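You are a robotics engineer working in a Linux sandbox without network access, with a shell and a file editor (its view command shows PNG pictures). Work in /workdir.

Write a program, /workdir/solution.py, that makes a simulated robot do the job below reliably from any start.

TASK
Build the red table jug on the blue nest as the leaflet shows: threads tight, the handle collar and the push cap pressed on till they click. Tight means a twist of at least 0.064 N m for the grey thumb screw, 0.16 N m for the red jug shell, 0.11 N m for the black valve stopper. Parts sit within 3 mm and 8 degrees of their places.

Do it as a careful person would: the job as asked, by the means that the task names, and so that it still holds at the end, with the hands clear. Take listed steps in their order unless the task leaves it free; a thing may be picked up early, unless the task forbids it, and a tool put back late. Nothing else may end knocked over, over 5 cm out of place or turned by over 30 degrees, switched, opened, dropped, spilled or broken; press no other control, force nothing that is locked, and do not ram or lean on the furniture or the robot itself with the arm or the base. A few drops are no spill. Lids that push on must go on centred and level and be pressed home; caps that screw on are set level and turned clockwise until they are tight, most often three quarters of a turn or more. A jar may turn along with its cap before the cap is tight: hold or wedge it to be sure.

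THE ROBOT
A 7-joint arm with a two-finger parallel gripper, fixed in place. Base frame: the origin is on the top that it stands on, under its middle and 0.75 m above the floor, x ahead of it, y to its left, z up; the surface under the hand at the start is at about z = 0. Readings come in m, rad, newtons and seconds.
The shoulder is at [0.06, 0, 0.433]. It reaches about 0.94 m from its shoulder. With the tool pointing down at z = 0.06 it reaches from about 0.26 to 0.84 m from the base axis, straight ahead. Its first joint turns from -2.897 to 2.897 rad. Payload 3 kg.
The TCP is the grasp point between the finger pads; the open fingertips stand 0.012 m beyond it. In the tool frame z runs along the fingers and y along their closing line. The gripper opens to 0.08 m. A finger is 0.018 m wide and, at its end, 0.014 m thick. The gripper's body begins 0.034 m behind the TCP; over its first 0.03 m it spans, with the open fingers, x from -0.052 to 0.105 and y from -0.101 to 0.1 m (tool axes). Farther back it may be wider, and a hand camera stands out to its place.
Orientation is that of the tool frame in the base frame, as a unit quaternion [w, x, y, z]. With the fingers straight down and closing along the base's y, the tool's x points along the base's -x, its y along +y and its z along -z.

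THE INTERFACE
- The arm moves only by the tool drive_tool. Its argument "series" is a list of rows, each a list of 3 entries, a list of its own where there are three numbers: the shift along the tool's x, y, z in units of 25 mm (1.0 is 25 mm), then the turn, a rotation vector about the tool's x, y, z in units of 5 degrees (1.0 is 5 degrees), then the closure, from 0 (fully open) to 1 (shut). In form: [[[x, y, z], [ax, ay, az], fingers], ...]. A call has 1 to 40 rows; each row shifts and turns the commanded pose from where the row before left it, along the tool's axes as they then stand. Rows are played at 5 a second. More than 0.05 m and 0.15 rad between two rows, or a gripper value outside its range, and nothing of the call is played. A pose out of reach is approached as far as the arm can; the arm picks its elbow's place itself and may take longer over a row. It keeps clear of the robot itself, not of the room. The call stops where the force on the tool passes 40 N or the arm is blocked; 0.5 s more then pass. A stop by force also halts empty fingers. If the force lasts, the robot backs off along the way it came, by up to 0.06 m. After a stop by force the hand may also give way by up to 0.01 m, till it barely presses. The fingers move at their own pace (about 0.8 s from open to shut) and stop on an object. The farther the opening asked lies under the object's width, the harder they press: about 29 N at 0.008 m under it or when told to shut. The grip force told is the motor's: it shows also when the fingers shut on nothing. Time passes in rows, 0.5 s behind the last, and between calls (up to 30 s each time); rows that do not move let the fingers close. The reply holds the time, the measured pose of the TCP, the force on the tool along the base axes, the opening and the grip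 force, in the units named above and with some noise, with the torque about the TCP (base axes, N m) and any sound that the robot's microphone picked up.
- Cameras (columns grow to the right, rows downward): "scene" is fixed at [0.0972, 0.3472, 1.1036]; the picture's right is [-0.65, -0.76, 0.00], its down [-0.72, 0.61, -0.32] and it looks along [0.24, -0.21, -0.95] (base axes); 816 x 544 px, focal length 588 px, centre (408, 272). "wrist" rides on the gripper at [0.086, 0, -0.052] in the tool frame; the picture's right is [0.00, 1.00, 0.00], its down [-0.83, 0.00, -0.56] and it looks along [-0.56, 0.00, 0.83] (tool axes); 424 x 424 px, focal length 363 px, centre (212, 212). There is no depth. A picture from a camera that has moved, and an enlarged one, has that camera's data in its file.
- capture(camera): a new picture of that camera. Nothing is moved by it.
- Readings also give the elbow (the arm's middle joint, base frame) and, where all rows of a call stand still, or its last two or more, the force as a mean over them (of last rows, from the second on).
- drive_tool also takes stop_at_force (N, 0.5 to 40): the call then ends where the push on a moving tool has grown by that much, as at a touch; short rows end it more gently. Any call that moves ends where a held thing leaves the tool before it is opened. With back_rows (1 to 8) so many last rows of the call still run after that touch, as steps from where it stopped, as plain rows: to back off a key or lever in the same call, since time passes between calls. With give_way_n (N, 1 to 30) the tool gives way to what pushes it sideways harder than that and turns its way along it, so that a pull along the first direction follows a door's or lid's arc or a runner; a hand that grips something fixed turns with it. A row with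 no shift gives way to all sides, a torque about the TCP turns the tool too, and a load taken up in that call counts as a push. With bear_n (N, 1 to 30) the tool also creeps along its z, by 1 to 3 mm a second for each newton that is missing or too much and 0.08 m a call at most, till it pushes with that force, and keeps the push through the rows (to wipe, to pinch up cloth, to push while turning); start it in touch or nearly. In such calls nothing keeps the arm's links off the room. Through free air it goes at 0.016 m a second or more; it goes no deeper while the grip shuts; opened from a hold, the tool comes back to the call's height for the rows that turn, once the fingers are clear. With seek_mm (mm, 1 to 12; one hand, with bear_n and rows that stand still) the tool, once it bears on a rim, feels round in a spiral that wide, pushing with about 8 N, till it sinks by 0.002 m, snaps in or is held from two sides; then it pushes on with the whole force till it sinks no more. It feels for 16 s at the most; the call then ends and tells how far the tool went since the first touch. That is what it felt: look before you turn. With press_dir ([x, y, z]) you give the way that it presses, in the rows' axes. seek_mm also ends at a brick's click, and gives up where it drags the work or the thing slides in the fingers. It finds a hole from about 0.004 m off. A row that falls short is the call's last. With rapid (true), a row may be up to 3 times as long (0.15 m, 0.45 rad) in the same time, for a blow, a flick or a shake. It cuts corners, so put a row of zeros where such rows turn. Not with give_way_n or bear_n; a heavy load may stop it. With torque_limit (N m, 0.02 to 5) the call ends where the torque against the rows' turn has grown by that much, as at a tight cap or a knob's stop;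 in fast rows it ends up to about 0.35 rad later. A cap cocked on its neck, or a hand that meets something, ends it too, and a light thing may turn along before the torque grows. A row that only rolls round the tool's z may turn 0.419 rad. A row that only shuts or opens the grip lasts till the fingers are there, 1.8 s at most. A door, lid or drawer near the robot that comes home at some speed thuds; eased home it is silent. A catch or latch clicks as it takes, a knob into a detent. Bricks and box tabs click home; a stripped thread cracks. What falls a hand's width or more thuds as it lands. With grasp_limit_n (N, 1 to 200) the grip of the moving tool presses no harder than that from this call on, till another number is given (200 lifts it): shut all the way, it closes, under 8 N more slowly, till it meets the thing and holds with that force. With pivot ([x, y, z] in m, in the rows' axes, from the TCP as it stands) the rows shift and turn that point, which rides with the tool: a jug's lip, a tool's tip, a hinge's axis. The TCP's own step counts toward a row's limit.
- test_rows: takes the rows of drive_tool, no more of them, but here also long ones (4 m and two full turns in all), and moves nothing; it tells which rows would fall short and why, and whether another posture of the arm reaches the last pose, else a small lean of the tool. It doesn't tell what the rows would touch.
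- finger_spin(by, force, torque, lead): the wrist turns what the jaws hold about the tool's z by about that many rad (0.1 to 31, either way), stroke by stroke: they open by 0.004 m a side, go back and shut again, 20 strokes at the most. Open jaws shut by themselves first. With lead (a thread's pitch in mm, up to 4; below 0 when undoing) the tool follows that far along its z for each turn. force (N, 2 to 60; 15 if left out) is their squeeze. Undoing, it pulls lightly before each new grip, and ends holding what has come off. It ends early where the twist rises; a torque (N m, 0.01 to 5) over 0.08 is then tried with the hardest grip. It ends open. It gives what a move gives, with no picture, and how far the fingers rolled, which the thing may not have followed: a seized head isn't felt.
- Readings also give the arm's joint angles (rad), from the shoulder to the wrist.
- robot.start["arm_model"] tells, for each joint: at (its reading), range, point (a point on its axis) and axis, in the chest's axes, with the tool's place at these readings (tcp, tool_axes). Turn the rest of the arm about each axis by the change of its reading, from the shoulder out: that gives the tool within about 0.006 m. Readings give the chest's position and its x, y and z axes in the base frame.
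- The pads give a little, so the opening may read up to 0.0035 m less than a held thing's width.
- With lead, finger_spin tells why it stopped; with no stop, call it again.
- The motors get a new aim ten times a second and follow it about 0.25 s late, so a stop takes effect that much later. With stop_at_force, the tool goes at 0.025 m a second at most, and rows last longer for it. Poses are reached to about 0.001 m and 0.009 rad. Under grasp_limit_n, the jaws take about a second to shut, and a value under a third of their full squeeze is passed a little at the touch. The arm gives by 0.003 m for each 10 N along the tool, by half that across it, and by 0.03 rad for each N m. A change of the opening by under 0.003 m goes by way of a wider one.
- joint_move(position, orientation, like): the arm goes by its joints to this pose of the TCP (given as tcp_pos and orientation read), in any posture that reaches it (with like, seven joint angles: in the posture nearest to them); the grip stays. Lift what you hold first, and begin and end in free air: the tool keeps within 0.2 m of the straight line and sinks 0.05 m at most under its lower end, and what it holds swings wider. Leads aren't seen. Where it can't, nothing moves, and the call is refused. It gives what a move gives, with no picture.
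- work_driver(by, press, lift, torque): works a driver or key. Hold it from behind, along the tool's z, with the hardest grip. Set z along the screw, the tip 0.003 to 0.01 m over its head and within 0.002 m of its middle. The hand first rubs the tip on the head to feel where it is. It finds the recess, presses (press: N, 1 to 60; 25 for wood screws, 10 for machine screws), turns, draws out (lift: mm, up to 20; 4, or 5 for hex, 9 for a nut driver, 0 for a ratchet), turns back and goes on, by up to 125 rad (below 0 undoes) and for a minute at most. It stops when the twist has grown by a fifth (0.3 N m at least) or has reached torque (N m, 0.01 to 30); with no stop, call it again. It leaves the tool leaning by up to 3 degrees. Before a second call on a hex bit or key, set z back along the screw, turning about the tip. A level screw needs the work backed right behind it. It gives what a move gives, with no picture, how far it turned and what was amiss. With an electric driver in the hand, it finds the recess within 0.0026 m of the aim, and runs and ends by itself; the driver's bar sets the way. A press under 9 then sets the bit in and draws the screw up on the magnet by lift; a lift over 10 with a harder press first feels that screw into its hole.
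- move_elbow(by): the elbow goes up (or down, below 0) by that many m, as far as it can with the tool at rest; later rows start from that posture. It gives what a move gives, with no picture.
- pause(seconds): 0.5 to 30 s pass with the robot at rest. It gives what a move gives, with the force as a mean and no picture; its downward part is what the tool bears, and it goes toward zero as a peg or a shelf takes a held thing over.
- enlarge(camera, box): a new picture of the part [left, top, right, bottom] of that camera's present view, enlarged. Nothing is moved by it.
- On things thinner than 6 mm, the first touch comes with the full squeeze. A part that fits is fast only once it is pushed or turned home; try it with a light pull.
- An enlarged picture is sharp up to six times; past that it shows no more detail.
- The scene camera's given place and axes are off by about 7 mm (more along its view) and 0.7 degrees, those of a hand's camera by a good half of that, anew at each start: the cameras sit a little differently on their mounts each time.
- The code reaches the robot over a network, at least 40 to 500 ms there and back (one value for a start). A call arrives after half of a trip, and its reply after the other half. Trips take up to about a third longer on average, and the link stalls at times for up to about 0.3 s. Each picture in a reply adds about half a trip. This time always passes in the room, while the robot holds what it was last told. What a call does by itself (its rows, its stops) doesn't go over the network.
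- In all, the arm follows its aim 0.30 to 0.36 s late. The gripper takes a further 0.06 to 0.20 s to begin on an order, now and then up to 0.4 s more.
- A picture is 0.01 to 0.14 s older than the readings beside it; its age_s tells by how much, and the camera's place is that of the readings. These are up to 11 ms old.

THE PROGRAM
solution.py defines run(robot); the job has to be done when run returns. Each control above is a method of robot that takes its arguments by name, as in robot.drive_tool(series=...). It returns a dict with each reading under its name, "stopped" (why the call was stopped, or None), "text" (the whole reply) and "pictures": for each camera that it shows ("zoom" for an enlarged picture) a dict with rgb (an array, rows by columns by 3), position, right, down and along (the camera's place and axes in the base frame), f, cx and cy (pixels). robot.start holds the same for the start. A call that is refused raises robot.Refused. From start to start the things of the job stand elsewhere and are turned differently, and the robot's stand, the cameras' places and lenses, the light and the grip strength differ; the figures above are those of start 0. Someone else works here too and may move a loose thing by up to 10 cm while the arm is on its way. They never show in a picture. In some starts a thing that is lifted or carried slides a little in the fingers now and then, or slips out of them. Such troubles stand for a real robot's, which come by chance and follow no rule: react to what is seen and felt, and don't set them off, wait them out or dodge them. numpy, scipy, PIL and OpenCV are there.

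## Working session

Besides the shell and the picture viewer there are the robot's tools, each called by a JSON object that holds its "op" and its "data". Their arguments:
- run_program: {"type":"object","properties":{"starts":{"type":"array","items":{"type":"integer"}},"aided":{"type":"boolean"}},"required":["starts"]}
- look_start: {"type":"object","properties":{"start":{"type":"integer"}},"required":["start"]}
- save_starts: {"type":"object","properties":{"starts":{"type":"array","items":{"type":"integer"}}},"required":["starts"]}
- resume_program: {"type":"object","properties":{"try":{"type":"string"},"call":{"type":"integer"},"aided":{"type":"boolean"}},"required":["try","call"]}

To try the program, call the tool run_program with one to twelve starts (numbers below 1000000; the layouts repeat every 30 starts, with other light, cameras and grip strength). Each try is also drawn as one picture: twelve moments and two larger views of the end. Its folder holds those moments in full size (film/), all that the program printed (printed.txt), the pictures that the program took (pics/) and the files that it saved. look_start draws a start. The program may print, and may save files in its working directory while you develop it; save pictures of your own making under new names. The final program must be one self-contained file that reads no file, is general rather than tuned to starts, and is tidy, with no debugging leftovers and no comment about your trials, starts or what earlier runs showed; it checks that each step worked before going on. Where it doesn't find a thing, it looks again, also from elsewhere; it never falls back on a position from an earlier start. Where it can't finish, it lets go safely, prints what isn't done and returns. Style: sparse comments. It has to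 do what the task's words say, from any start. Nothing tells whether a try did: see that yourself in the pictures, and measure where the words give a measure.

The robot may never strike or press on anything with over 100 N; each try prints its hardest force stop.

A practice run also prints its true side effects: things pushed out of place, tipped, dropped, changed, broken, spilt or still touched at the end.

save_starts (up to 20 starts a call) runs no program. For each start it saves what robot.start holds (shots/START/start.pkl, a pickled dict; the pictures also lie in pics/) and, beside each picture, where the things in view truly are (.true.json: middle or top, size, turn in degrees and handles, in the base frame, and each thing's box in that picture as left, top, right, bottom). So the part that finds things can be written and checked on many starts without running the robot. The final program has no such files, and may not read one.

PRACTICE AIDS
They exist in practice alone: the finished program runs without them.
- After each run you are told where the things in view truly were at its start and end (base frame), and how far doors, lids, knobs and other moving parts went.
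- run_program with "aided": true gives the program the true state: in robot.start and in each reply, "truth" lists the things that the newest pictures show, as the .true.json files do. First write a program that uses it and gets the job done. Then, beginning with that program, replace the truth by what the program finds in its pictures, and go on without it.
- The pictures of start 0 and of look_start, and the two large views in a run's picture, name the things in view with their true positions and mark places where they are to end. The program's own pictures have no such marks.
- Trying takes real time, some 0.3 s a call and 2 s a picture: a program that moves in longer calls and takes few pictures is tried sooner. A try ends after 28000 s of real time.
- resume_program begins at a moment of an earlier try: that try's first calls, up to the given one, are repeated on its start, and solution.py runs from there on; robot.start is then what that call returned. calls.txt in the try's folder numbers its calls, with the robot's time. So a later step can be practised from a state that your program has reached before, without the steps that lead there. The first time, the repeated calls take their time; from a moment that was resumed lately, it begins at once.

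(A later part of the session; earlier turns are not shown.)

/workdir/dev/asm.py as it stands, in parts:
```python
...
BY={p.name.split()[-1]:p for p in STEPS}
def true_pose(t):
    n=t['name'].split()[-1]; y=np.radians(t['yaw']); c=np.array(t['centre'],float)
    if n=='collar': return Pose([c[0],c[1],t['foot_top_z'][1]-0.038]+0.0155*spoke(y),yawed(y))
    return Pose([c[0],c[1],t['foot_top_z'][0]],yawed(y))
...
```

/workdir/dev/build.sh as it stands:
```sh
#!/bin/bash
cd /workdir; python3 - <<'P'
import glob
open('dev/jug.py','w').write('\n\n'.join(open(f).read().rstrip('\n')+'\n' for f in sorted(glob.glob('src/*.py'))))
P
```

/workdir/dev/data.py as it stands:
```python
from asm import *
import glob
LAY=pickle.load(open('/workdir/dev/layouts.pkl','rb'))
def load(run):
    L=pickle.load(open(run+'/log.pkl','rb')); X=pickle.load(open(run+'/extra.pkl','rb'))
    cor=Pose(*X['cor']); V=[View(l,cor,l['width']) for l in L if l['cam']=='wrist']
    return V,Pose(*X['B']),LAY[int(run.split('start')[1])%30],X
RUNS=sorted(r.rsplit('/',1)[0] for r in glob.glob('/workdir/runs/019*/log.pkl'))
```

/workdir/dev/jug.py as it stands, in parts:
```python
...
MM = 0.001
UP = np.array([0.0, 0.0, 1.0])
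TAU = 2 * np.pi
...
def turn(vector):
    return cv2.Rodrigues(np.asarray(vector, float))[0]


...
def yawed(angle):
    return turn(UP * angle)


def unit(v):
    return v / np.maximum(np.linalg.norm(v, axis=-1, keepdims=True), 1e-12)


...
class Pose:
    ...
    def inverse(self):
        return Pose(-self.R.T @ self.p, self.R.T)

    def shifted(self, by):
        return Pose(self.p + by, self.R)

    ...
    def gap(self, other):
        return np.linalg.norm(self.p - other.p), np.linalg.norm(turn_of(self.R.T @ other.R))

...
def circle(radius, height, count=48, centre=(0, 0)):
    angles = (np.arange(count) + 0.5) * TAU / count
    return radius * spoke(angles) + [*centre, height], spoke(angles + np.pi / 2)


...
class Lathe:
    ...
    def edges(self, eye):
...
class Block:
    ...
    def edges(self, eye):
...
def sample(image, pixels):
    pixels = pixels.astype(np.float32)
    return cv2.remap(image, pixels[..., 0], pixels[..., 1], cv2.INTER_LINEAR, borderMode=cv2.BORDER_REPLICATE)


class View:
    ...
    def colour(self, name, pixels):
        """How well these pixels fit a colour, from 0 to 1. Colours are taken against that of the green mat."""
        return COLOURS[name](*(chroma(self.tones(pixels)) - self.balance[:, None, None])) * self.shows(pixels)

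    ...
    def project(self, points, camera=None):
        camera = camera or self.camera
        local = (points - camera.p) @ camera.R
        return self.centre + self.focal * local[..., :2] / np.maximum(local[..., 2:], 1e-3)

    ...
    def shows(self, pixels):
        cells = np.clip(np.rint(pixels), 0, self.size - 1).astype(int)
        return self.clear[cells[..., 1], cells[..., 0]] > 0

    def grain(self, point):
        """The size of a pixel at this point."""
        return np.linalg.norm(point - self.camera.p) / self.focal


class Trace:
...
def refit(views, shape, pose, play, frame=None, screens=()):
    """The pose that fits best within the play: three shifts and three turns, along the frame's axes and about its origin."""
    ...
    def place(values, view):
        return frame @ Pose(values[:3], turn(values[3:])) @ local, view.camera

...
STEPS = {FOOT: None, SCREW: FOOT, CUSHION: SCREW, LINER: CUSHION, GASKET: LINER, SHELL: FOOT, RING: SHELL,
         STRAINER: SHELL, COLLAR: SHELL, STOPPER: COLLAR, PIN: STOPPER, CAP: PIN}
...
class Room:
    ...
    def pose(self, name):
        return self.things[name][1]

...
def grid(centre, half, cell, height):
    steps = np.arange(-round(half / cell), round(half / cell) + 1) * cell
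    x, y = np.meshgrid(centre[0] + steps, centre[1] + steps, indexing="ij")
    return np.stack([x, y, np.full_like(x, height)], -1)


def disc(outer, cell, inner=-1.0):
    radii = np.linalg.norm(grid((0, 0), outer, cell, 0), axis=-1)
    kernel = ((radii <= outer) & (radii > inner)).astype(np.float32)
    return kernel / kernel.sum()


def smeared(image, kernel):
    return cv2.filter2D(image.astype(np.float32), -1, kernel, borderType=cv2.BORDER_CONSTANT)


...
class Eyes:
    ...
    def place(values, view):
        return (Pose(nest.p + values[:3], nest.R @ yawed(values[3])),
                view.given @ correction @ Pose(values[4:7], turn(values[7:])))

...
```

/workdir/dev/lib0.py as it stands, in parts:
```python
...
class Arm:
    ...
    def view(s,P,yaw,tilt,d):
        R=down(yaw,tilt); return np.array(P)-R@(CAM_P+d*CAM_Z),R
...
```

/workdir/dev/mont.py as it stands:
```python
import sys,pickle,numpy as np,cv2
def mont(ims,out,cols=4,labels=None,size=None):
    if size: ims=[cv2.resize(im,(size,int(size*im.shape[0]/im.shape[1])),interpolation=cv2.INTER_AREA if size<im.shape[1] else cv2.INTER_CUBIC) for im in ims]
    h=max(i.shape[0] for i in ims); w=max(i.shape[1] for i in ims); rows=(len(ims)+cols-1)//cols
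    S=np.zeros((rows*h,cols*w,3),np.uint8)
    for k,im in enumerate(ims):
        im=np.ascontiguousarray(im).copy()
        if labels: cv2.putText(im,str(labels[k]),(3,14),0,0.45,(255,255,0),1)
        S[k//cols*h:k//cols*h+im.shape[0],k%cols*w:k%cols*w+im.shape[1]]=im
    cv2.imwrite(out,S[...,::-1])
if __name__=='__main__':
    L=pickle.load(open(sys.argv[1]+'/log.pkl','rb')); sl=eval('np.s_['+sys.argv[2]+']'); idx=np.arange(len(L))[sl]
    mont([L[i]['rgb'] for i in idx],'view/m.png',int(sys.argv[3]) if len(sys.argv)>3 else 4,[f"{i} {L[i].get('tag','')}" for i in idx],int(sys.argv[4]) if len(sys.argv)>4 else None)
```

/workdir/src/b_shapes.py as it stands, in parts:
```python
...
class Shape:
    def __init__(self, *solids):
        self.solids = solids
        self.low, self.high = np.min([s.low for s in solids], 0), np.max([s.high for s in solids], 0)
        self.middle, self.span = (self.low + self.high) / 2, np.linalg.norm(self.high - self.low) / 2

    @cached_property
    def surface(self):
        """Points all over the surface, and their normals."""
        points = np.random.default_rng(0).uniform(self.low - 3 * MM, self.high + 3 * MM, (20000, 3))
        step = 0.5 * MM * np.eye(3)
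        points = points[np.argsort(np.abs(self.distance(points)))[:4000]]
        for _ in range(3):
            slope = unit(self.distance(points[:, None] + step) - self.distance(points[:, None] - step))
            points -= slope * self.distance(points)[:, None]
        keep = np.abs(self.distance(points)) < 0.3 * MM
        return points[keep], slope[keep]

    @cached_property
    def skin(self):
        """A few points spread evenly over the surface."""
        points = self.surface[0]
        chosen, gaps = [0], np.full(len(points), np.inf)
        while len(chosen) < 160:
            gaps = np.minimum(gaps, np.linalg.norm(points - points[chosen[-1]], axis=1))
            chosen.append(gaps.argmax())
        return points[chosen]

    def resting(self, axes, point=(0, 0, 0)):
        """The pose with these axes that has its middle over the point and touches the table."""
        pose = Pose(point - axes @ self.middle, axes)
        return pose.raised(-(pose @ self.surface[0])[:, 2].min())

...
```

View /workdir/view/m.png

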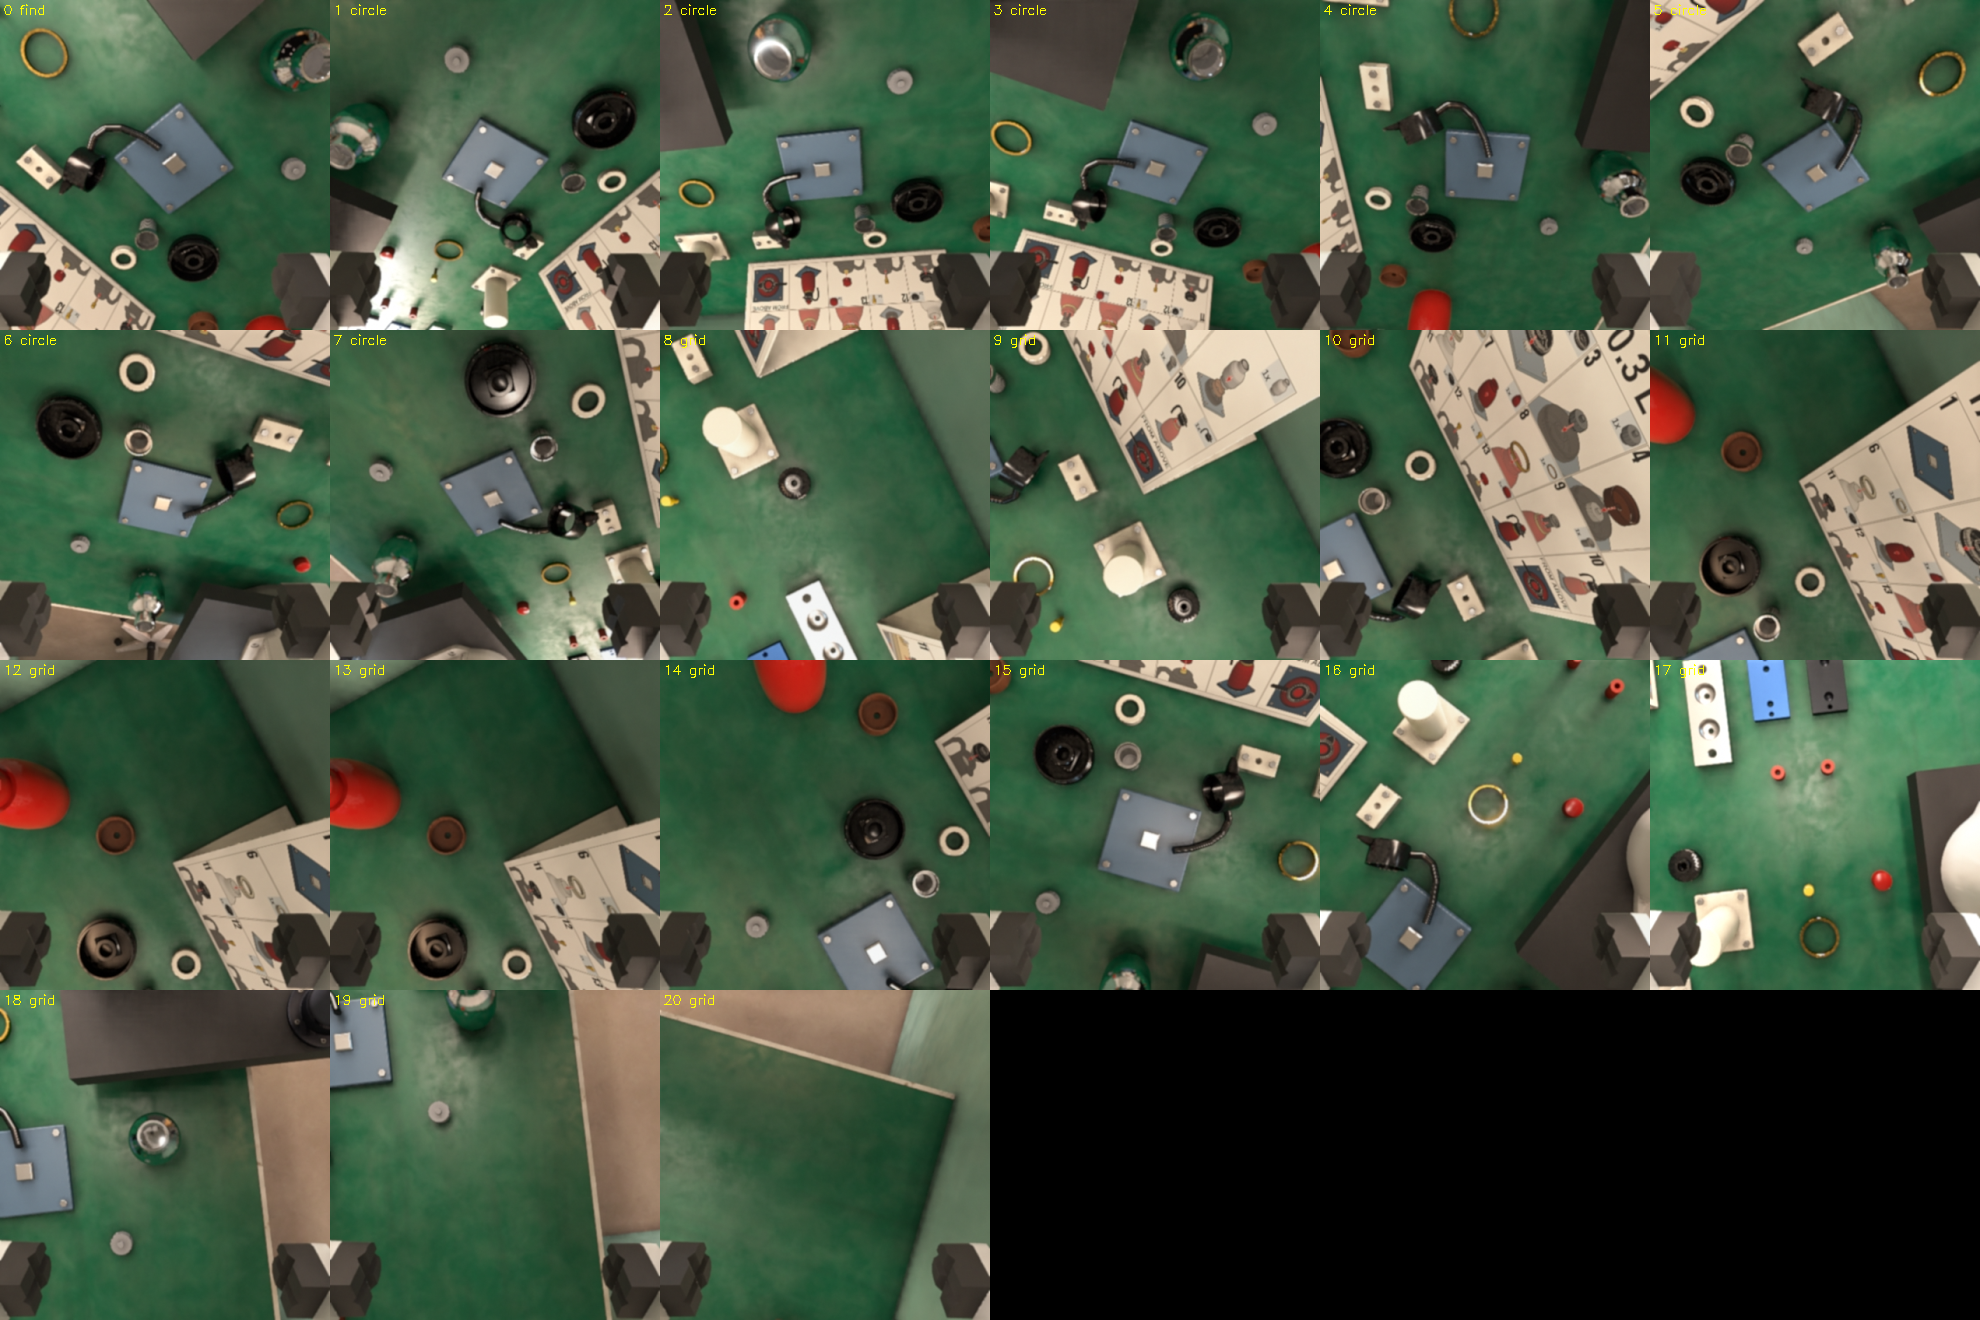

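```bash
cd /workdir; python3 - <<'P'
import re
s=open('src/b_shapes.py').read()
s=s.replace('''    def resting(self, axes''','''    @cached_property
    def rests(self):
        """The axes of each way that the shape can lie on a table."""
        corners = self.surface[0][spatial.ConvexHull(self.surface[0]).vertices] - self.surface[0].mean(0)
        tilts = np.radians(np.arange(0, 181, 3))
        sides = np.radians(np.arange(0, 360, 3)) if len(self.solids) > 2 else [0.0]
        turns = np.array([[turn([0, tilt, 0]) @ yawed(side) for side in sides] for tilt in tilts])
        heights = -(turns[..., 2, :] @ corners.T).min(-1)
        heights[0], heights[-1] = heights[0].mean(), heights[-1].mean()
        lowest = heights <= ndimage.minimum_filter(heights, 13, mode=("nearest", "wrap"))
        lowest[[0, -1], 1:] = False
        return turns[lowest]

    def resting(self, axes''')
open('src/b_shapes.py','w').write(s)
P
cat > src/g_find.py <<'P'
# ---------------------------------------------------------------- finding things

class Patch:
    """One colour's fit round a point of a view, scaled to cells of a given size."""

    def __init__(self, view, thing, point, half, cell):
        self.view, self.shape, self.glossy = view, thing.shape, thing.colour == "steel"
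        self.origin, self.scale, self.count = view.project(point), view.grain(point) / cell, int(half / cell)
        pixels = self.origin + grid((0, 0), self.count, 1, 0)[..., 1::-1] / self.scale
        self.fit = view.colour(thing.colour, pixels).astype(np.float32)
        self.clear = cv2.blur(view.shows(pixels).astype(np.float32), (int(1.3 * self.shape.span / cell),) * 2)

    def cells(self, points):
        return (self.view.project(points) - self.origin) * self.scale + self.count

    def stamp(self, pose):
        """Weights that are positive on the shape's picture and negative round it."""
        points, normals = self.shape.surface
        cells = self.cells(pose @ points) - self.cells(pose @ self.shape.middle)
        half = int(np.abs(cells).max()) + 6
        columns, rows = np.rint(cells + half).astype(int).T
        whole, body = np.zeros((2, 2 * half + 1, 2 * half + 1), np.uint8)
        whole[rows, columns] = 1
        shown = slice(None)
        if self.glossy:
            sight, normals = unit(self.view.camera.p - pose.p), normals @ pose.R.T
            shown = (normals @ sight > 0) & (2 * (normals @ sight) * normals[:, 2] > sight[2])
        body[rows[shown], columns[shown]] = 1
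        whole, body = (cv2.morphologyEx(mask, cv2.MORPH_CLOSE, np.ones((3, 3))) for mask in (whole, body))
        halo = cv2.dilate(whole, np.ones((9, 9))) - cv2.dilate(whole, np.ones((2, 2)))
        return (body / max(body.sum(), 1) - halo / halo.sum()).astype(np.float32)

    def likeness(self, pose, shifts):
        """How well the shape matches at each shift from the pose; NaN where it is out of view."""
        cells = self.cells(pose @ self.shape.middle + shifts)[None]
        scores = cv2.filter2D(self.fit, -1, self.stamp(pose), borderType=cv2.BORDER_CONSTANT)
        return np.where(sample(self.clear, cells)[0] > 0.85, sample(scores, cells)[0], np.nan)


def consensus(scores):
    """The mean over the views that see a place, without the worst of them, which may be blocked."""
    ranked, count = -np.sort(-scores, 0), np.isfinite(scores).sum(0)
    used = np.minimum(count, np.maximum(np.ceil(0.7 * count), 2))
    taken = np.arange(len(scores)).reshape(-1, *[1] * count.ndim) < used
    return np.where(taken, ranked, 0).sum(0) / (used + 0.4)


def showing(views, point, most=7):
    """The views that show the point best."""
    views = [view for view in views if view.shows(view.project(point))]
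    return sorted(views, key=lambda view: view.grain(point) * (1 + np.abs(view.project(point) / view.size - 0.5).max()))[:most]


def blobs(views, thing, places, height, count):
    """The places of a grid that show most of the thing's colour at this height."""
    cell, shape = np.linalg.norm(places[1, 0] - places[0, 0]), thing.shape
    plans = [view.plan(thing.colour, places + UP * height) for view in views]
    plan = consensus(np.array([np.where(seen, fit, np.nan) for fit, seen in plans], np.float32))
    radius = min(shape.high[1], 0.03)
    scores = smeared(plan, disc(radius, cell)) - 0.8 * smeared(plan, disc(shape.high[1] + 0.016, cell, shape.high[1] + 0.005))
    tops = (scores == ndimage.maximum_filter(scores, int(2 * radius / cell) + 3)) & (scores > 0.04)
    return places[tops][np.argsort(-scores[tops])[:count]]


@dataclass
class Find:
    score: float
    pose: Pose


def best(finds):
    return max(finds, key=lambda find: find.score, default=Find(0.0, None))


class Search:
    """Matches a thing's outline to the views round a place."""

    def __init__(self, views, thing, place, half):
        self.shape, self.place, self.half = thing.shape, place, half
        self.cell = max(self.shape.span / 26, 1.4 * MM)
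        point = place + UP * min(self.shape.middle[2] + 0.01, 0.07)
        self.patches = [Patch(view, thing, point, 1.3 * (half + self.shape.span) + 0.02, self.cell) for view in showing(views, point)]

    def match(self, pose, half, lifts=(0,)):
        if not self.patches:
            return Find(0.0, pose)
        shifts = np.vstack([grid((0, 0), half, self.cell, lift).reshape(-1, 3) for lift in lifts])
        scores = consensus(np.array([patch.likeness(pose, shifts) for patch in self.patches]))
        return Find(scores.max(), pose.shifted(shifts[scores.argmax()]))

    def lying(self, axes, lifts=(0,)):
        return self.match(self.shape.resting(axes, self.place), self.half, lifts)

    def climb(self, find, steps):
        """Turns and shifts the match as long as that betters it."""
        for step in steps:
            for _ in range(5):
                middle = find.pose @ self.shape.middle
                turns = [turn(step * axis) @ find.pose.R for axis in np.vstack([np.eye(3), -np.eye(3)])]
                found = best(self.match(Pose(middle - axes @ self.shape.middle, axes), 3 * self.cell, np.arange(-2, 3) * self.cell)
                             for axes in turns)
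                if found.score <= find.score:
                    break
                find = found
        return find

    def any_way(self, yaws):
        """The best few matches among all the ways to lie, also on top of something."""
        finds = [self.lying(yawed(yaw) @ axes, (0, 0.006, 0.012, 0.02)) for axes in self.shape.rests
                 for yaw in (np.arange(yaws) * TAU / yaws if abs(axes[2, 2]) < 0.99 or len(self.shape.solids) > 2 else [0])]
        apart = []
        for find in sorted(finds, key=lambda find: -find.score):
            if len(apart) < 4 and all(find.pose.gap(other.pose)[1] > 0.6 for other in apart):
                apart.append(find)
        return apart
P
dev/build.sh
cat > /tmp/a.py <<'P'
import sys; sys.path.insert(0,'/workdir/dev')
from data import *
for p in STEPS: print(p.name,[(round(np.degrees(Pose(R=R).tilt)),np.round(R[2],2).tolist()) for R in p.shape.rests])
for r in RUNS[:int(sys.argv[1])]:
    V,B,T,X=load(r); bal=np.median([v.balance for v in V],0)
    for v in V: v.balance[:2]=bal[:2]
    places=B@grid((0,0.03),.6,.005,0)[:,40:-40]
    t0=time.time(); out=[]
    for n,p in BY.items():
        if n=='collar': continue
        C=blobs(V,p,places,p.top*.75,8); R=[]
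        F=sorted([Search(V,p,c,.015).lying(np.eye(3)) for c in C],key=lambda f:-f.score)
        for f in F[:3]:
            if f.score<.3: continue
            P,e=refit(showing(V,f.pose.p,5),p.shape,f.pose,[.003,.003,.0005,0,0,0]); R.append((f.score+e,f.score,e,np.linalg.norm((P.p-T[n]['centre'])[:2])*1000))
        good=[x for x in R if x[3]<4]; bad=[x for x in R if x[3]>=15]
        g=max(good) if good else (0,0,0,99); b=max(bad) if bad else (0,0,0,0)
        d=np.linalg.norm((C-T[n]['centre'])[:,:2],axis=1) if len(C) else np.array([9])
        out.append(f"{n[:4]}#{d.argmin() if d.min()<.02 else '-'} {g[1]*100:.0f}+{g[2]*100:.0f}/{b[1]*100:.0f}+{b[2]*100:.0f}"+(f'!!{len(showing(V,np.array(T[n]["centre"])))}' if g[0]<b[0]+.15 else ''))
    print(r[-2:],round(time.time()-t0),' '.join(out),flush=True)
P
timeout 550 python3 /tmp/a.py 11
```

```text
jug foot [(0, [0.0, 0.0, 1.0]), (180, [-0.0, 0.0, -1.0])]
thumb screw [(0, [0.0, 0.0, 1.0]), (51, [-0.78, 0.0, 0.63]), (90, [-1.0, 0.0, 0.0]), (180, [-0.0, 0.0, -1.0])]
cushion [(0, [0.0, 0.0, 1.0]), (90, [-1.0, 0.0, 0.0]), (180, [-0.0, 0.0, -1.0])]
glass liner [(0, [0.0, 0.0, 1.0]), (93, [-1.0, 0.0, -0.05]), (180, [-0.0, 0.0, -1.0])]
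neck gasket [(0, [0.0, 0.0, 1.0]), (180, [-0.0, 0.0, -1.0])]
jug shell [(0, [0.0, 0.0, 1.0]), (96, [-0.99, 0.0, -0.1]), (180, [-0.0, 0.0, -1.0])]
trim ring [(0, [0.0, 0.0, 1.0]), (180, [-0.0, 0.0, -1.0])]
tea strainer [(0, [0.0, 0.0, 1.0]), (81, [-0.99, 0.0, 0.16]), (180, [-0.0, 0.0, -1.0])]
handle collar [(90, [0.31, 0.95, 0.0]), (90, [0.31, -0.95, 0.0]), (177, [0.02, 0.05, -1.0]), (177, [0.02, -0.05, -1.0]), (180, [-0.0, 0.0, -1.0])]
valve stopper [(0, [0.0, 0.0, 1.0]), (180, [-0.0, 0.0, -1.0])]
valve pin [(0, [0.0, 0.0, 1.0]), (81, [-0.99, 0.0, 0.16]), (180, [-0.0, 0.0, -1.0])]
push cap [(0, [0.0, 0.0, 1.0]), (90, [-1.0, 0.0, 0.0]), (180, [-0.0, 0.0, -1.0])]
t1 12 foot#0 84+55/34+11 scre#0 79+62/62+26 cush#0 82+69/0+0 line#0 57+56/41+15 gask#1 72+66/0+0 shel#0 67+70/0+0 ring#1 72+77/0+0 stra#0 76+64/49+24 stop#0 76+61/30+31 pin#0 70+61/33+41 cap#0 74+65/32+28
11 11 foot#0 80+55/32+14 scre#0 78+52/61+27 cush#0 81+63/0+0 line#0 64+46/55+22 gask#1 75+67/0+0 shel#0 76+59/0+0 ring#2 75+68/0+0 stra#0 79+54/48+20 stop#0 68+61/31+35 pin#0 71+55/33+25 cap#0 67+55/31+14
23 10 foot#0 81+55/41+20 scre#0 81+71/43+38 cush#0 78+67/0+0 line#1 0+0/51+18!!7 gask#2 73+76/0+0 shel#0 70+67/0+0 ring#2 72+81/0+0 stra#0 79+69/50+24 stop#0 59+67/32+36 pin#0 83+72/0+0 cap#0 69+73/0+0
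26 13 foot#0 75+50/47+24 scre#0 78+50/60+28 cush#0 65+53/0+0 line#0 56+48/50+15 gask#1 71+72/0+0 shel#0 74+48/0+0 ring#1 69+72/0+0 stra#0 70+60/53+21 stop#0 75+61/36+31 pin#0 82+61/35+30 cap#0 67+56/30+18
28 14 foot#0 78+53/48+25 scre#0 78+68/63+25 cush#0 79+64/0+0 line#0 53+56/51+19 gask#1 69+64/0+0 shel#0 66+69/0+0 ring#2 78+74/0+0 stra#0 79+64/48+21 stop#0 67+62/39+32 pin#0 83+64/34+28 cap#0 74+66/30+15
t3 17 foot#0 83+54/39+19 scre#0 80+67/59+24 cush#0 80+60/0+0 line#0 65+49/56+16 gask#- 0+0/0+0!!7 shel#0 69+66/0+0 ring#2 69+64/0+0 stra#0 68+53/52+23 stop#0 69+60/38+32 pin#0 81+62/32+27 cap#0 60+53/33+13
t5 17 foot#0 76+54/34+23 scre#0 80+60/60+23 cush#0 81+66/0+0 line#0 58+57/59+21 gask#1 68+65/0+0 shel#0 64+44/0+0 ring#2 66+70/0+0 stra#1 62+48/51+23 stop#0 69+59/38+35 pin#0 78+54/33+32 cap#0 72+64/30+33
t6 17 foot#0 74+58/36+25 scre#0 74+65/65+29 cush#0 63+78/0+0 line#0 61+57/47+27 gask#2 70+72/0+0 shel#0 64+65/0+0 ring#2 58+79/0+0 stra#0 66+67/47+27 stop#0 74+69/37+43 pin#0 83+65/40+35 cap#0 56+62/0+0
t7 18 foot#0 78+43/36+10 scre#0 84+55/68+20 cush#0 82+51/0+0 line#0 52+48/56+13 gask#1 74+45/0+0 shel#- 0+0/49+13!!2 ring#2 68+58/0+0 stra#0 81+48/47+28 stop#0 59+43/43+27 pin#0 73+56/31+21 cap#0 59+52/0+0
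t8 20 foot#0 73+60/34+25 scre#0 80+69/61+27 cush#0 81+77/0+0 line#- 0+0/50+16!!3 gask#2 75+75/36+43 shel#0 73+71/0+0 ring#2 79+83/0+0 stra#1 76+70/55+38 stop#0 59+52/36+41 pin#0 86+77/45+27 cap#0 73+73/37+19
t9 18 foot#0 0+0/43+23!!7 scre#0 0+0/59+26!!7 cush#0 74+54/0+0 line#0 59+49/45+17 gask#1 69+59/0+0 shel#0 68+40/0+0 ring#2 53+59/0+0 stra#0 71+63/55+25 stop#0 63+53/34+29 pin#0 49+36/38+24 cap#0 73+66/31+20
```

```bash
cd /workdir; cat runs/019_start9/printed.txt | head -5; cat > /tmp/b.py <<'P'
import sys; sys.path.insert(0,'/workdir/dev')
from data import *
from mont import mont
ims=[]
for k,n in ((23,'liner'),(3,'gasket'),(8,'liner'),(9,'foot')):
    V,B,T,X=load(f'/workdir/runs/019_start{k}'); p=BY[n]; P=true_pose(T[n]); W=showing(V,P@p.shape.middle)
    print(k,n,P.p,Search(V,p,P.p*[1,1,0],.015).lying(np.eye(3)).score, X['cor'][0])
    for v in (W*7)[:7]:
        u=v.project(P@p.shape.middle); px=u+grid((0,0),60,.5,0)[...,1::-1]; im=sample(v.rgb,px)
        for q in (v.project(P@p.shape.edges(P.inverse()@v.camera.p)[0])-u)[::3]*2+120: cv2.circle(im,tuple(int(x) for x in q),0,(0,255,255))
        ims.append(im)
mont(ims,'view/m.png',7)
P
python3 /tmp/b.py
```

```text
nest [0.481 0.185 0.   ] 0.92619187
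[np.float32(0.61), np.float32(0.92), np.float32(0.92), np.float32(0.92), np.float32(0.93), np.float32(0.79), np.float32(0.59)]
cal [0.479 0.188 0.001] 0.7657324924869443 [0.008 0.005 0.005] [ 0.01  -0.011  0.002] 0.7387548492920951
0.4 0.25 47.5 [-0.648 -0.297 -0.384  2.641  0.62   0.925  1.087] 0.5936806548145346
0.2 0.25 49.4 [-0.372 -0.267 -0.101  2.665  0.913  0.654  1.326] 0.6035105531930784
23 liner [0.617 0.176 0.   ] 0.6106789906819661 [ 0.001  0.003 -0.   ]
3 gasket [0.317 0.02  0.   ] 0.44902448300962094 [ 0.003  0.002 -0.001]
8 liner [0.395 0.753 0.   ] 0.4761957771637861 [-0.003  0.004 -0.   ]
9 foot [0.495 0.359 0.   ] 0.7731569254839862 [0.008 0.005 0.005]
```

View /workdir/view/m.png

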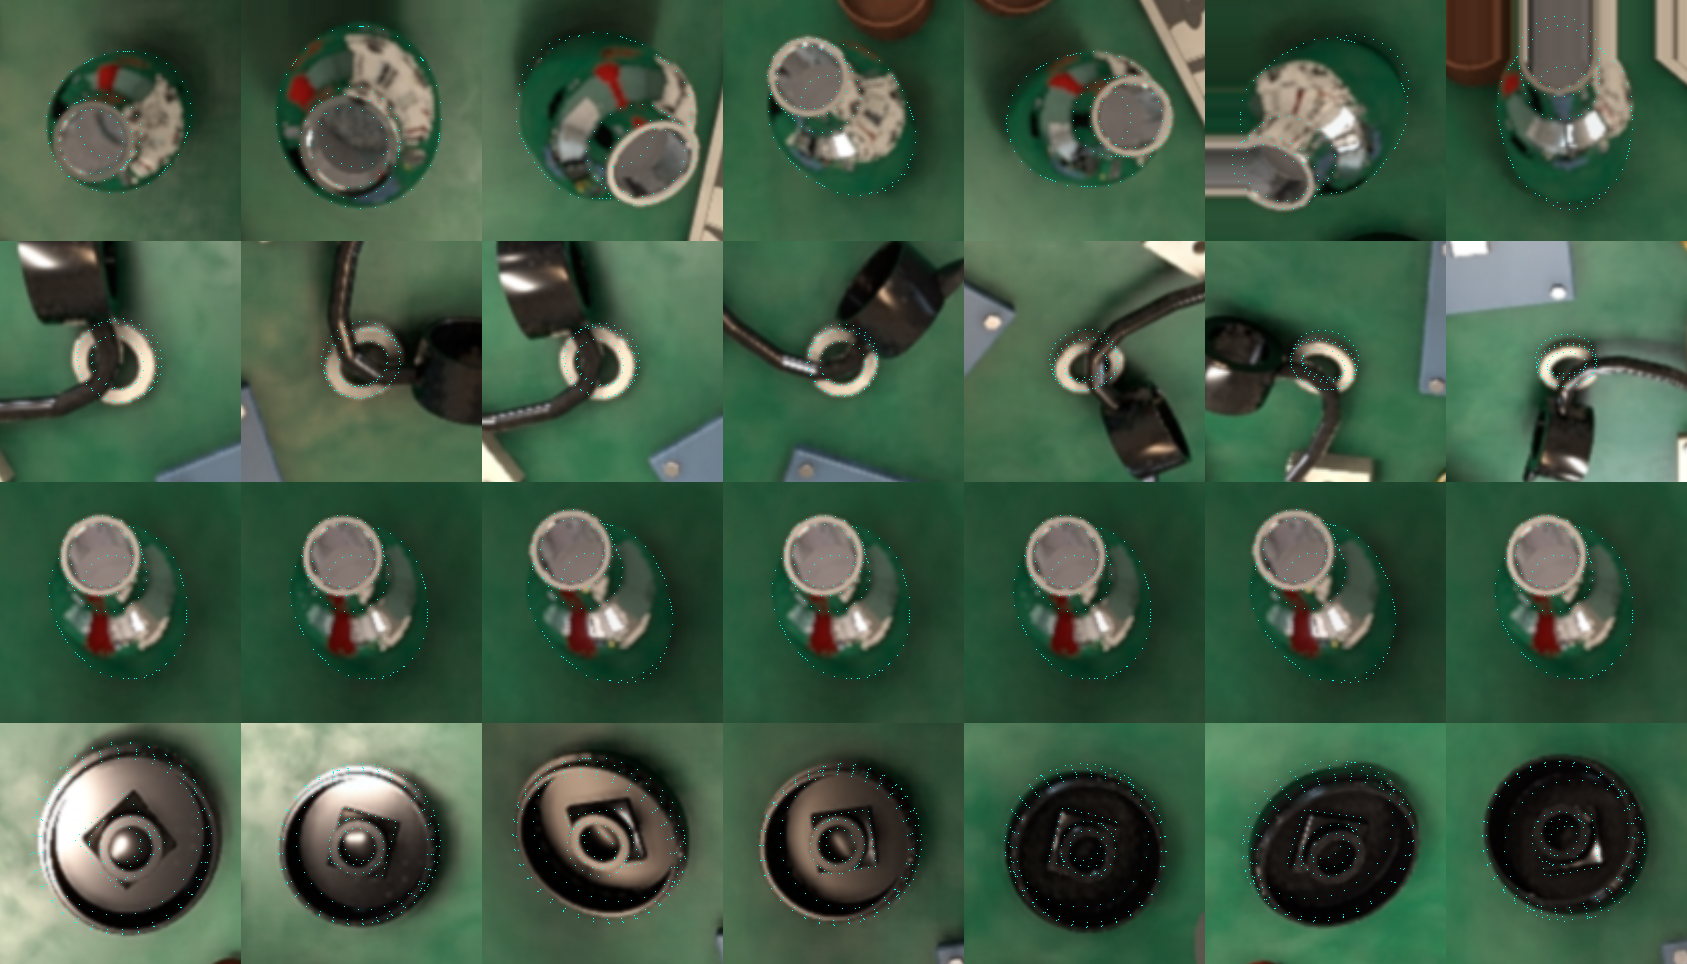

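```bash
cd /workdir; head -4 runs/019_start22/printed.txt | cut -c1-200; ls runs/019_start22 runs/020_start12; cat > /tmp/b.py <<'P'
import sys; sys.path.insert(0,'/workdir/dev')
from data import *
from mont import mont
ims=[]; L=[]
for r in RUNS:
    V,B,T,X=load(r); p=COLLAR; c=np.array(T['collar']['centre'])*[1,1,0]; t0=time.time()
    bal=np.median([v.balance for v in V],0)
    for v in V: v.balance[:2]=bal[:2]
    places=B@grid((0,0.03),.6,.005,0)[:,40:-40]
    C=blobs(V,p,places,.03,5); d=np.linalg.norm(C-c,axis=1); i=d.argmin()
    S=Search(V,p,C[i],.03); F=S.any_way(24)
    F+=[best(S.lying(yawed(y),np.arange(0.005,.03,.004)) for y in np.arange(24)*TAU/24)]
    t1=time.time(); G=[S.climb(f,(.2,.1)) for f in F]; g=S.climb(best(G),(.05,)); t2=time.time()
    W=showing(V,g.pose@p.shape.middle,6); P,e=refit(W,p.shape,g.pose,[.003]*3+[.06]*3)
    print(r[-2:],i,d[i].round(3),[round(float(f.score),2) for f in F],[round(float(f.score),2) for f in G],round(g.score,2),round(e,2),'tilt',np.degrees(P.tilt).round(),T['collar']['tilt'],'up',P.R[2],'low',((P@p.shape.surface[0])[:,2].min()*1000).round(1),'move',np.round(P.gap(g.pose),3),'t',round(t1-t0),round(t2-t1),round(time.time()-t2))
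    for v in W[:3]:
        u=v.project(P@p.shape.middle); px=u+grid((0,0),75,.5,0)[...,1::-1]; im=(255*(sample(v.rgb,px)/255)**.7).astype(np.uint8)
        for q in (v.project(P@p.shape.edges(P.inverse()@v.camera.p)[0])-u)*2+150: cv2.circle(im,tuple(int(x) for x in q),0,(0,255,255))
        ims.append(im); L.append(r[-2:])
mont(ims,'view/m.png',6,L)
P
python3 /tmp/b.py
```

```text
nest [0.506 0.147 0.   ] 0.8432958
[np.float32(0.84), np.float32(0.86), np.float32(0.85), np.float32(0.84), np.float32(0.86), np.float32(0.87), np.float32(0.73)]
cal [ 0.514  0.15  -0.001] 1.1397363583032534 [ 0.003  0.005 -0.005] [-0.005 -0.002 -0.012] 0.2550937226784762
Traceback (most recent call last):
runs/019_start22:
calls.txt
film
film.png
pics
printed.txt
solution.py

runs/020_start12:
film
film.png
pics
printed.txt
solution.py
t1 4 0.05 [0.34, 0.33, 0.31, 0.3, 0.21] [0.39, 0.33, 0.41, 0.36, 0.21] 0.41 0.3 tilt 145.0 91 up [-0.565  0.097 -0.819] low -55.2 move [0.007 0.022] t 3 3 1
11 0 0.149 [0.29, 0.27, 0.27, 0.26, 0.15] [0.37, 0.35, 0.4, 0.29, 0.15] 0.41 0.26 tilt 80.0 0 up [ 0.969 -0.182  0.165] low -81.7 move [0.002 0.108] t 5 6 2
23 0 0.039 [0.6, 0.46, 0.45, 0.41, 0.16] [0.65, 0.49, 0.49, 0.53, 0.52] 0.66 0.68 tilt 98.0 97 up [ 0.2    0.97  -0.136] low -0.3 move [0.005 0.151] t 5 6 2
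26 1 0.02 [0.61, 0.51, 0.5, 0.48, 0.19] [0.68, 0.55, 0.52, 0.48, 0.57] 0.68 0.6 tilt 169.0 170 up [ 0.177 -0.056 -0.983] low 2.4 move [0.007 0.08 ] t 4 6 2
28 1 0.037 [0.45, 0.44, 0.44, 0.42, 0.26] [0.51, 0.5, 0.46, 0.42, 0.47] 0.51 0.37 tilt 148.0 43 up [ 0.392  0.363 -0.845] low -10.1 move [0.002 0.122] t 5 6 2
t3 0 0.036 [0.61, 0.45, 0.45, 0.44, 0.17] [0.64, 0.46, 0.55, 0.55, 0.53] 0.64 0.58 tilt 96.0 96 up [ 0.228  0.968 -0.108] low 1.7 move [0.003 0.208] t 5 6 1
t5 3 0.039 [0.53, 0.36, 0.35, 0.33, 0.21] [0.58, 0.46, 0.36, 0.34, 0.38] 0.58 0.47 tilt 92.0 86 up [ 0.438  0.898 -0.03 ] low 5.0 move [0.004 0.085] t 5 6 1
t6 1 0.04 [0.45, 0.4, 0.38, 0.37, 0.18] [0.56, 0.43, 0.42, 0.37, 0.34] 0.57 0.55 tilt 92.0 90 up [ 0.321  0.946 -0.034] low -1.0 move [0.005 0.035] t 3 3 1
t7 0 0.042 [0.53, 0.4, 0.4, 0.39, 0.18] [0.62, 0.4, 0.52, 0.52, 0.48] 0.62 0.45 tilt 107.0 108 up [ 0.455  0.843 -0.288] low -5.1 move [0.002 0.062] t 5 5 1
t8 0 0.038 [0.52, 0.4, 0.38, 0.36, 0.26] [0.56, 0.44, 0.46, 0.41, 0.39] 0.57 0.67 tilt 98.0 99 up [ 0.341  0.929 -0.143] low -3.1 move [0.005 0.105] t 2 2 1
t9 0 0.016 [0.63, 0.52, 0.44, 0.43, 0.2] [0.66, 0.53, 0.53, 0.43, 0.21] 0.67 0.64 tilt 180.0 180 up [-0.002 -0.    -1.   ] low 0.9 move [0.006 0.052] t 5 5 2
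```

View /workdir/view/m.png

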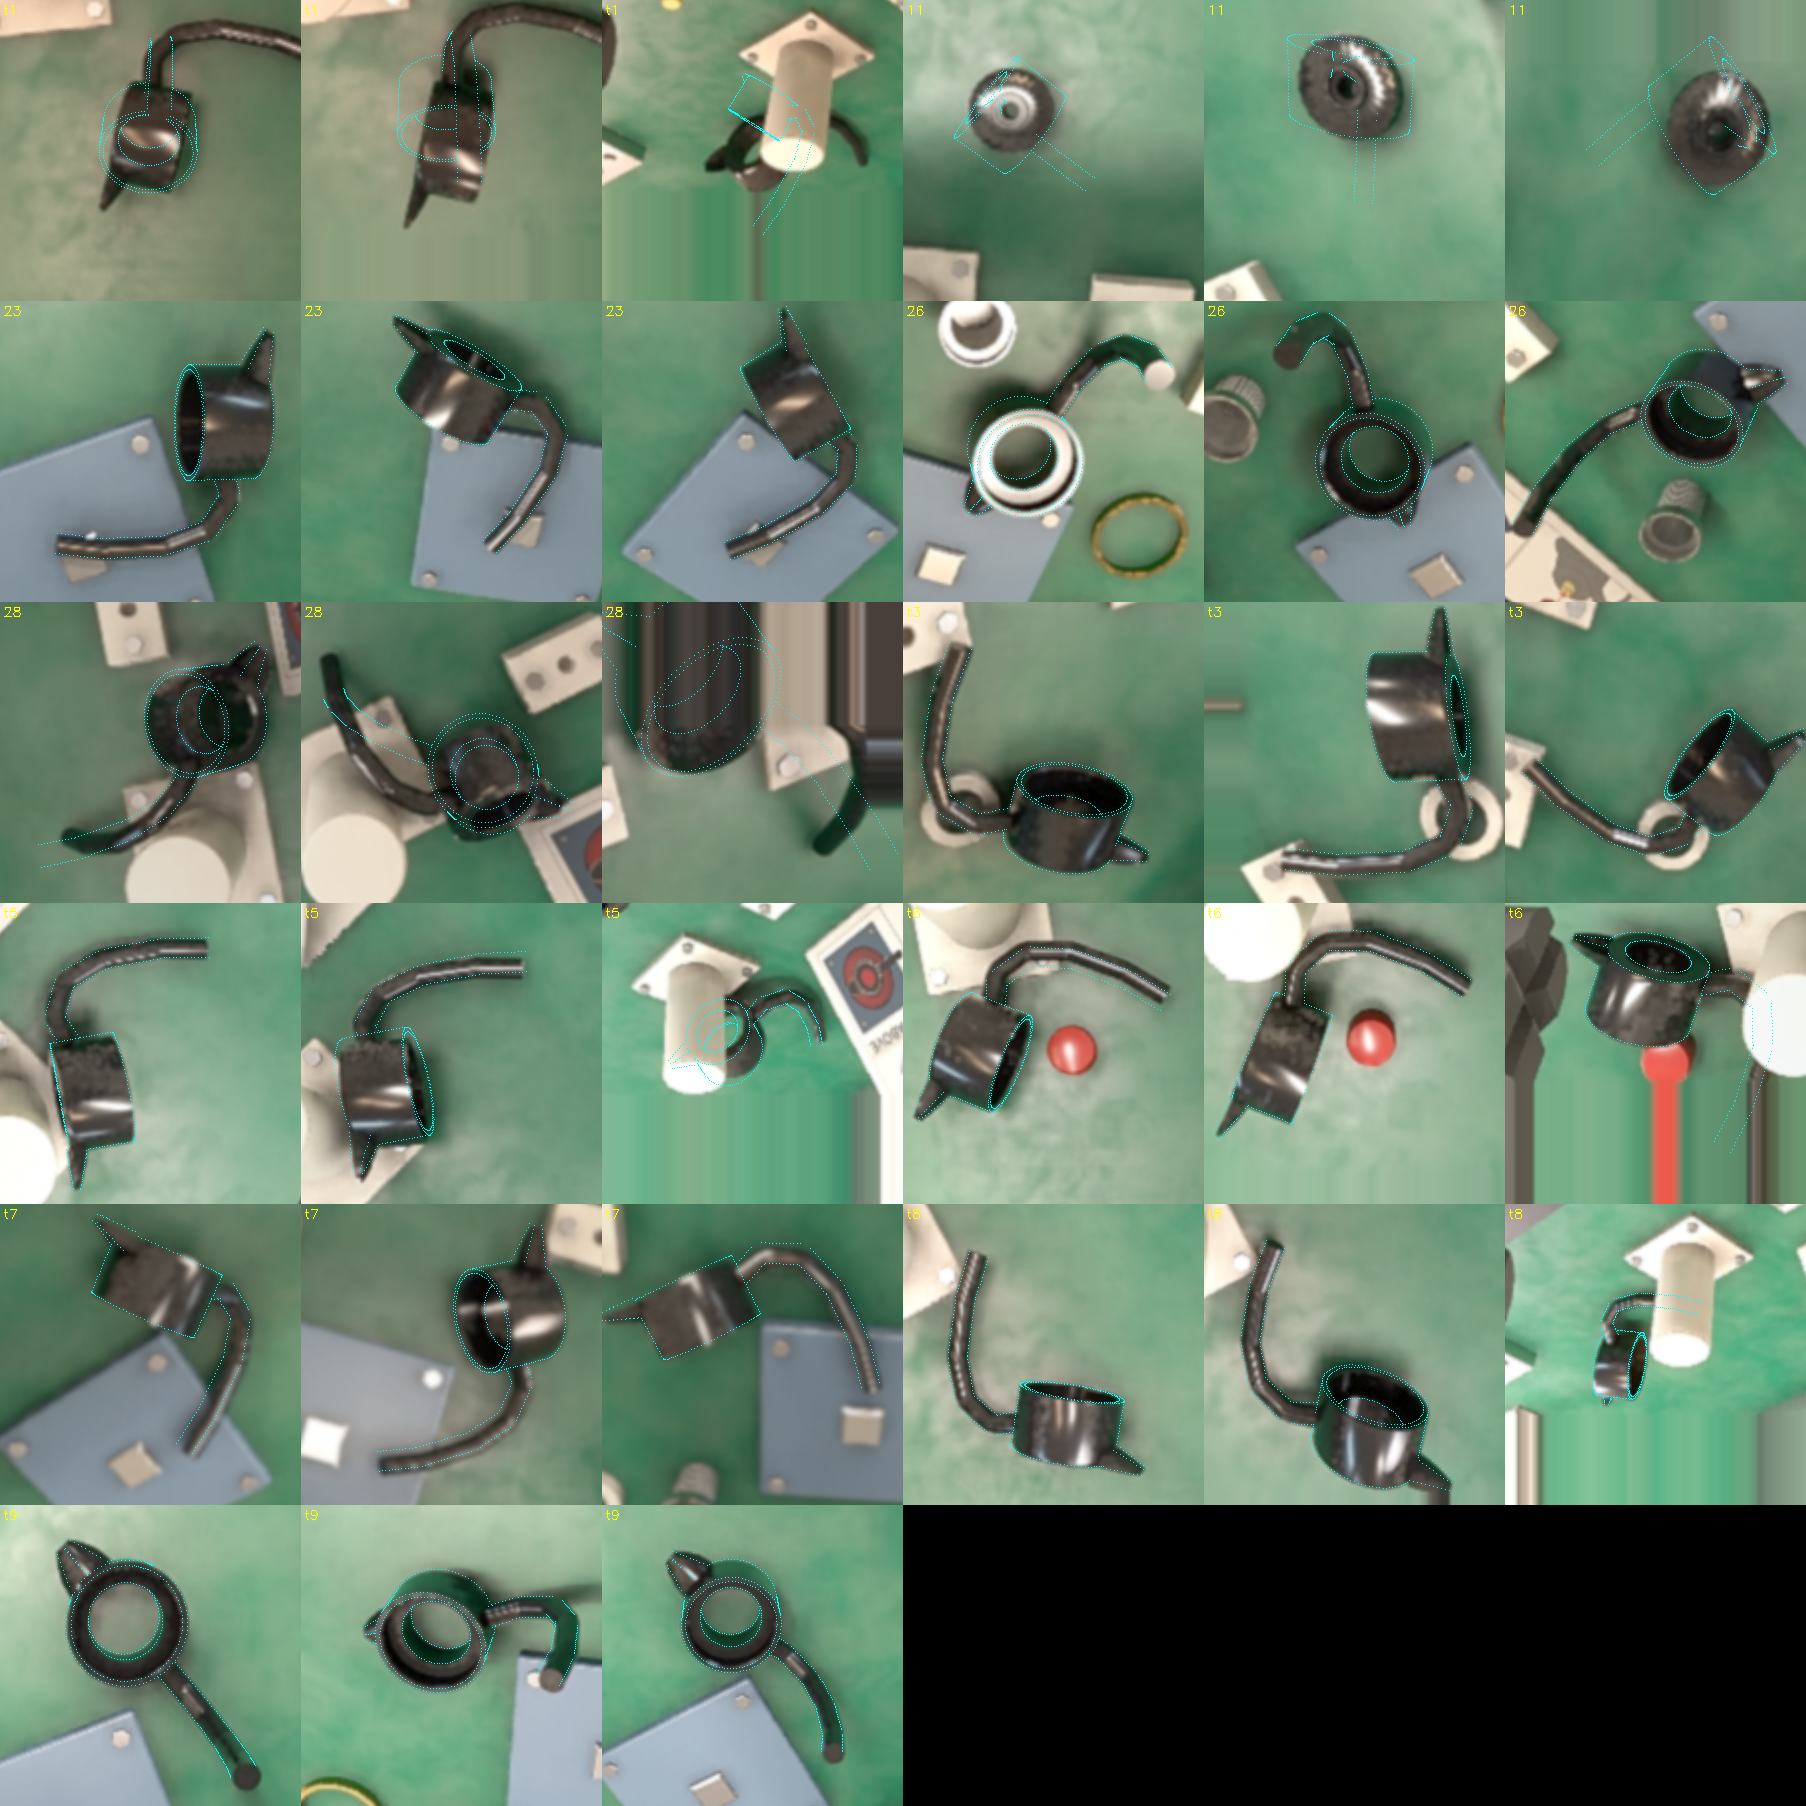

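```bash
cd /workdir; ls runs/019_start22/pics | head -30 | tr '\n' ' '; cat runs/019_start22/pics/002_wrist.json | head -c 700; cat >> dev/data.py <<'P'
def picture(f):
    j=json.load(open(f[:-4]+'.json')); j['rgb']=cv2.imread(f)[...,::-1].copy(); return j
P
cat > /tmp/b.py <<'P'
import sys; sys.path.insert(0,'/workdir/dev')
from data import *
from mont import mont
ims=[]
for f in sorted(glob.glob('runs/019_start22/pics/*wrist.png'))[1:7]:
    ims.append(cv2.imread(f)[...,::-1])
mont(ims,'view/m.png',6,None,300)
P
python3 /tmp/b.py
```

```text
000_scene.json 000_scene.png 000_wrist.json 000_wrist.png 003_wrist.json 003_wrist.png 006_wrist.json 006_wrist.png 008_wrist.json 008_wrist.png 011_wrist.json 011_wrist.png 013_wrist.json 013_wrist.png 016_wrist.json 016_wrist.png 018_wrist.json 018_wrist.png 021_wrist.json 021_wrist.png cat: runs/019_start22/pics/002_wrist.json: No such file or directory
```

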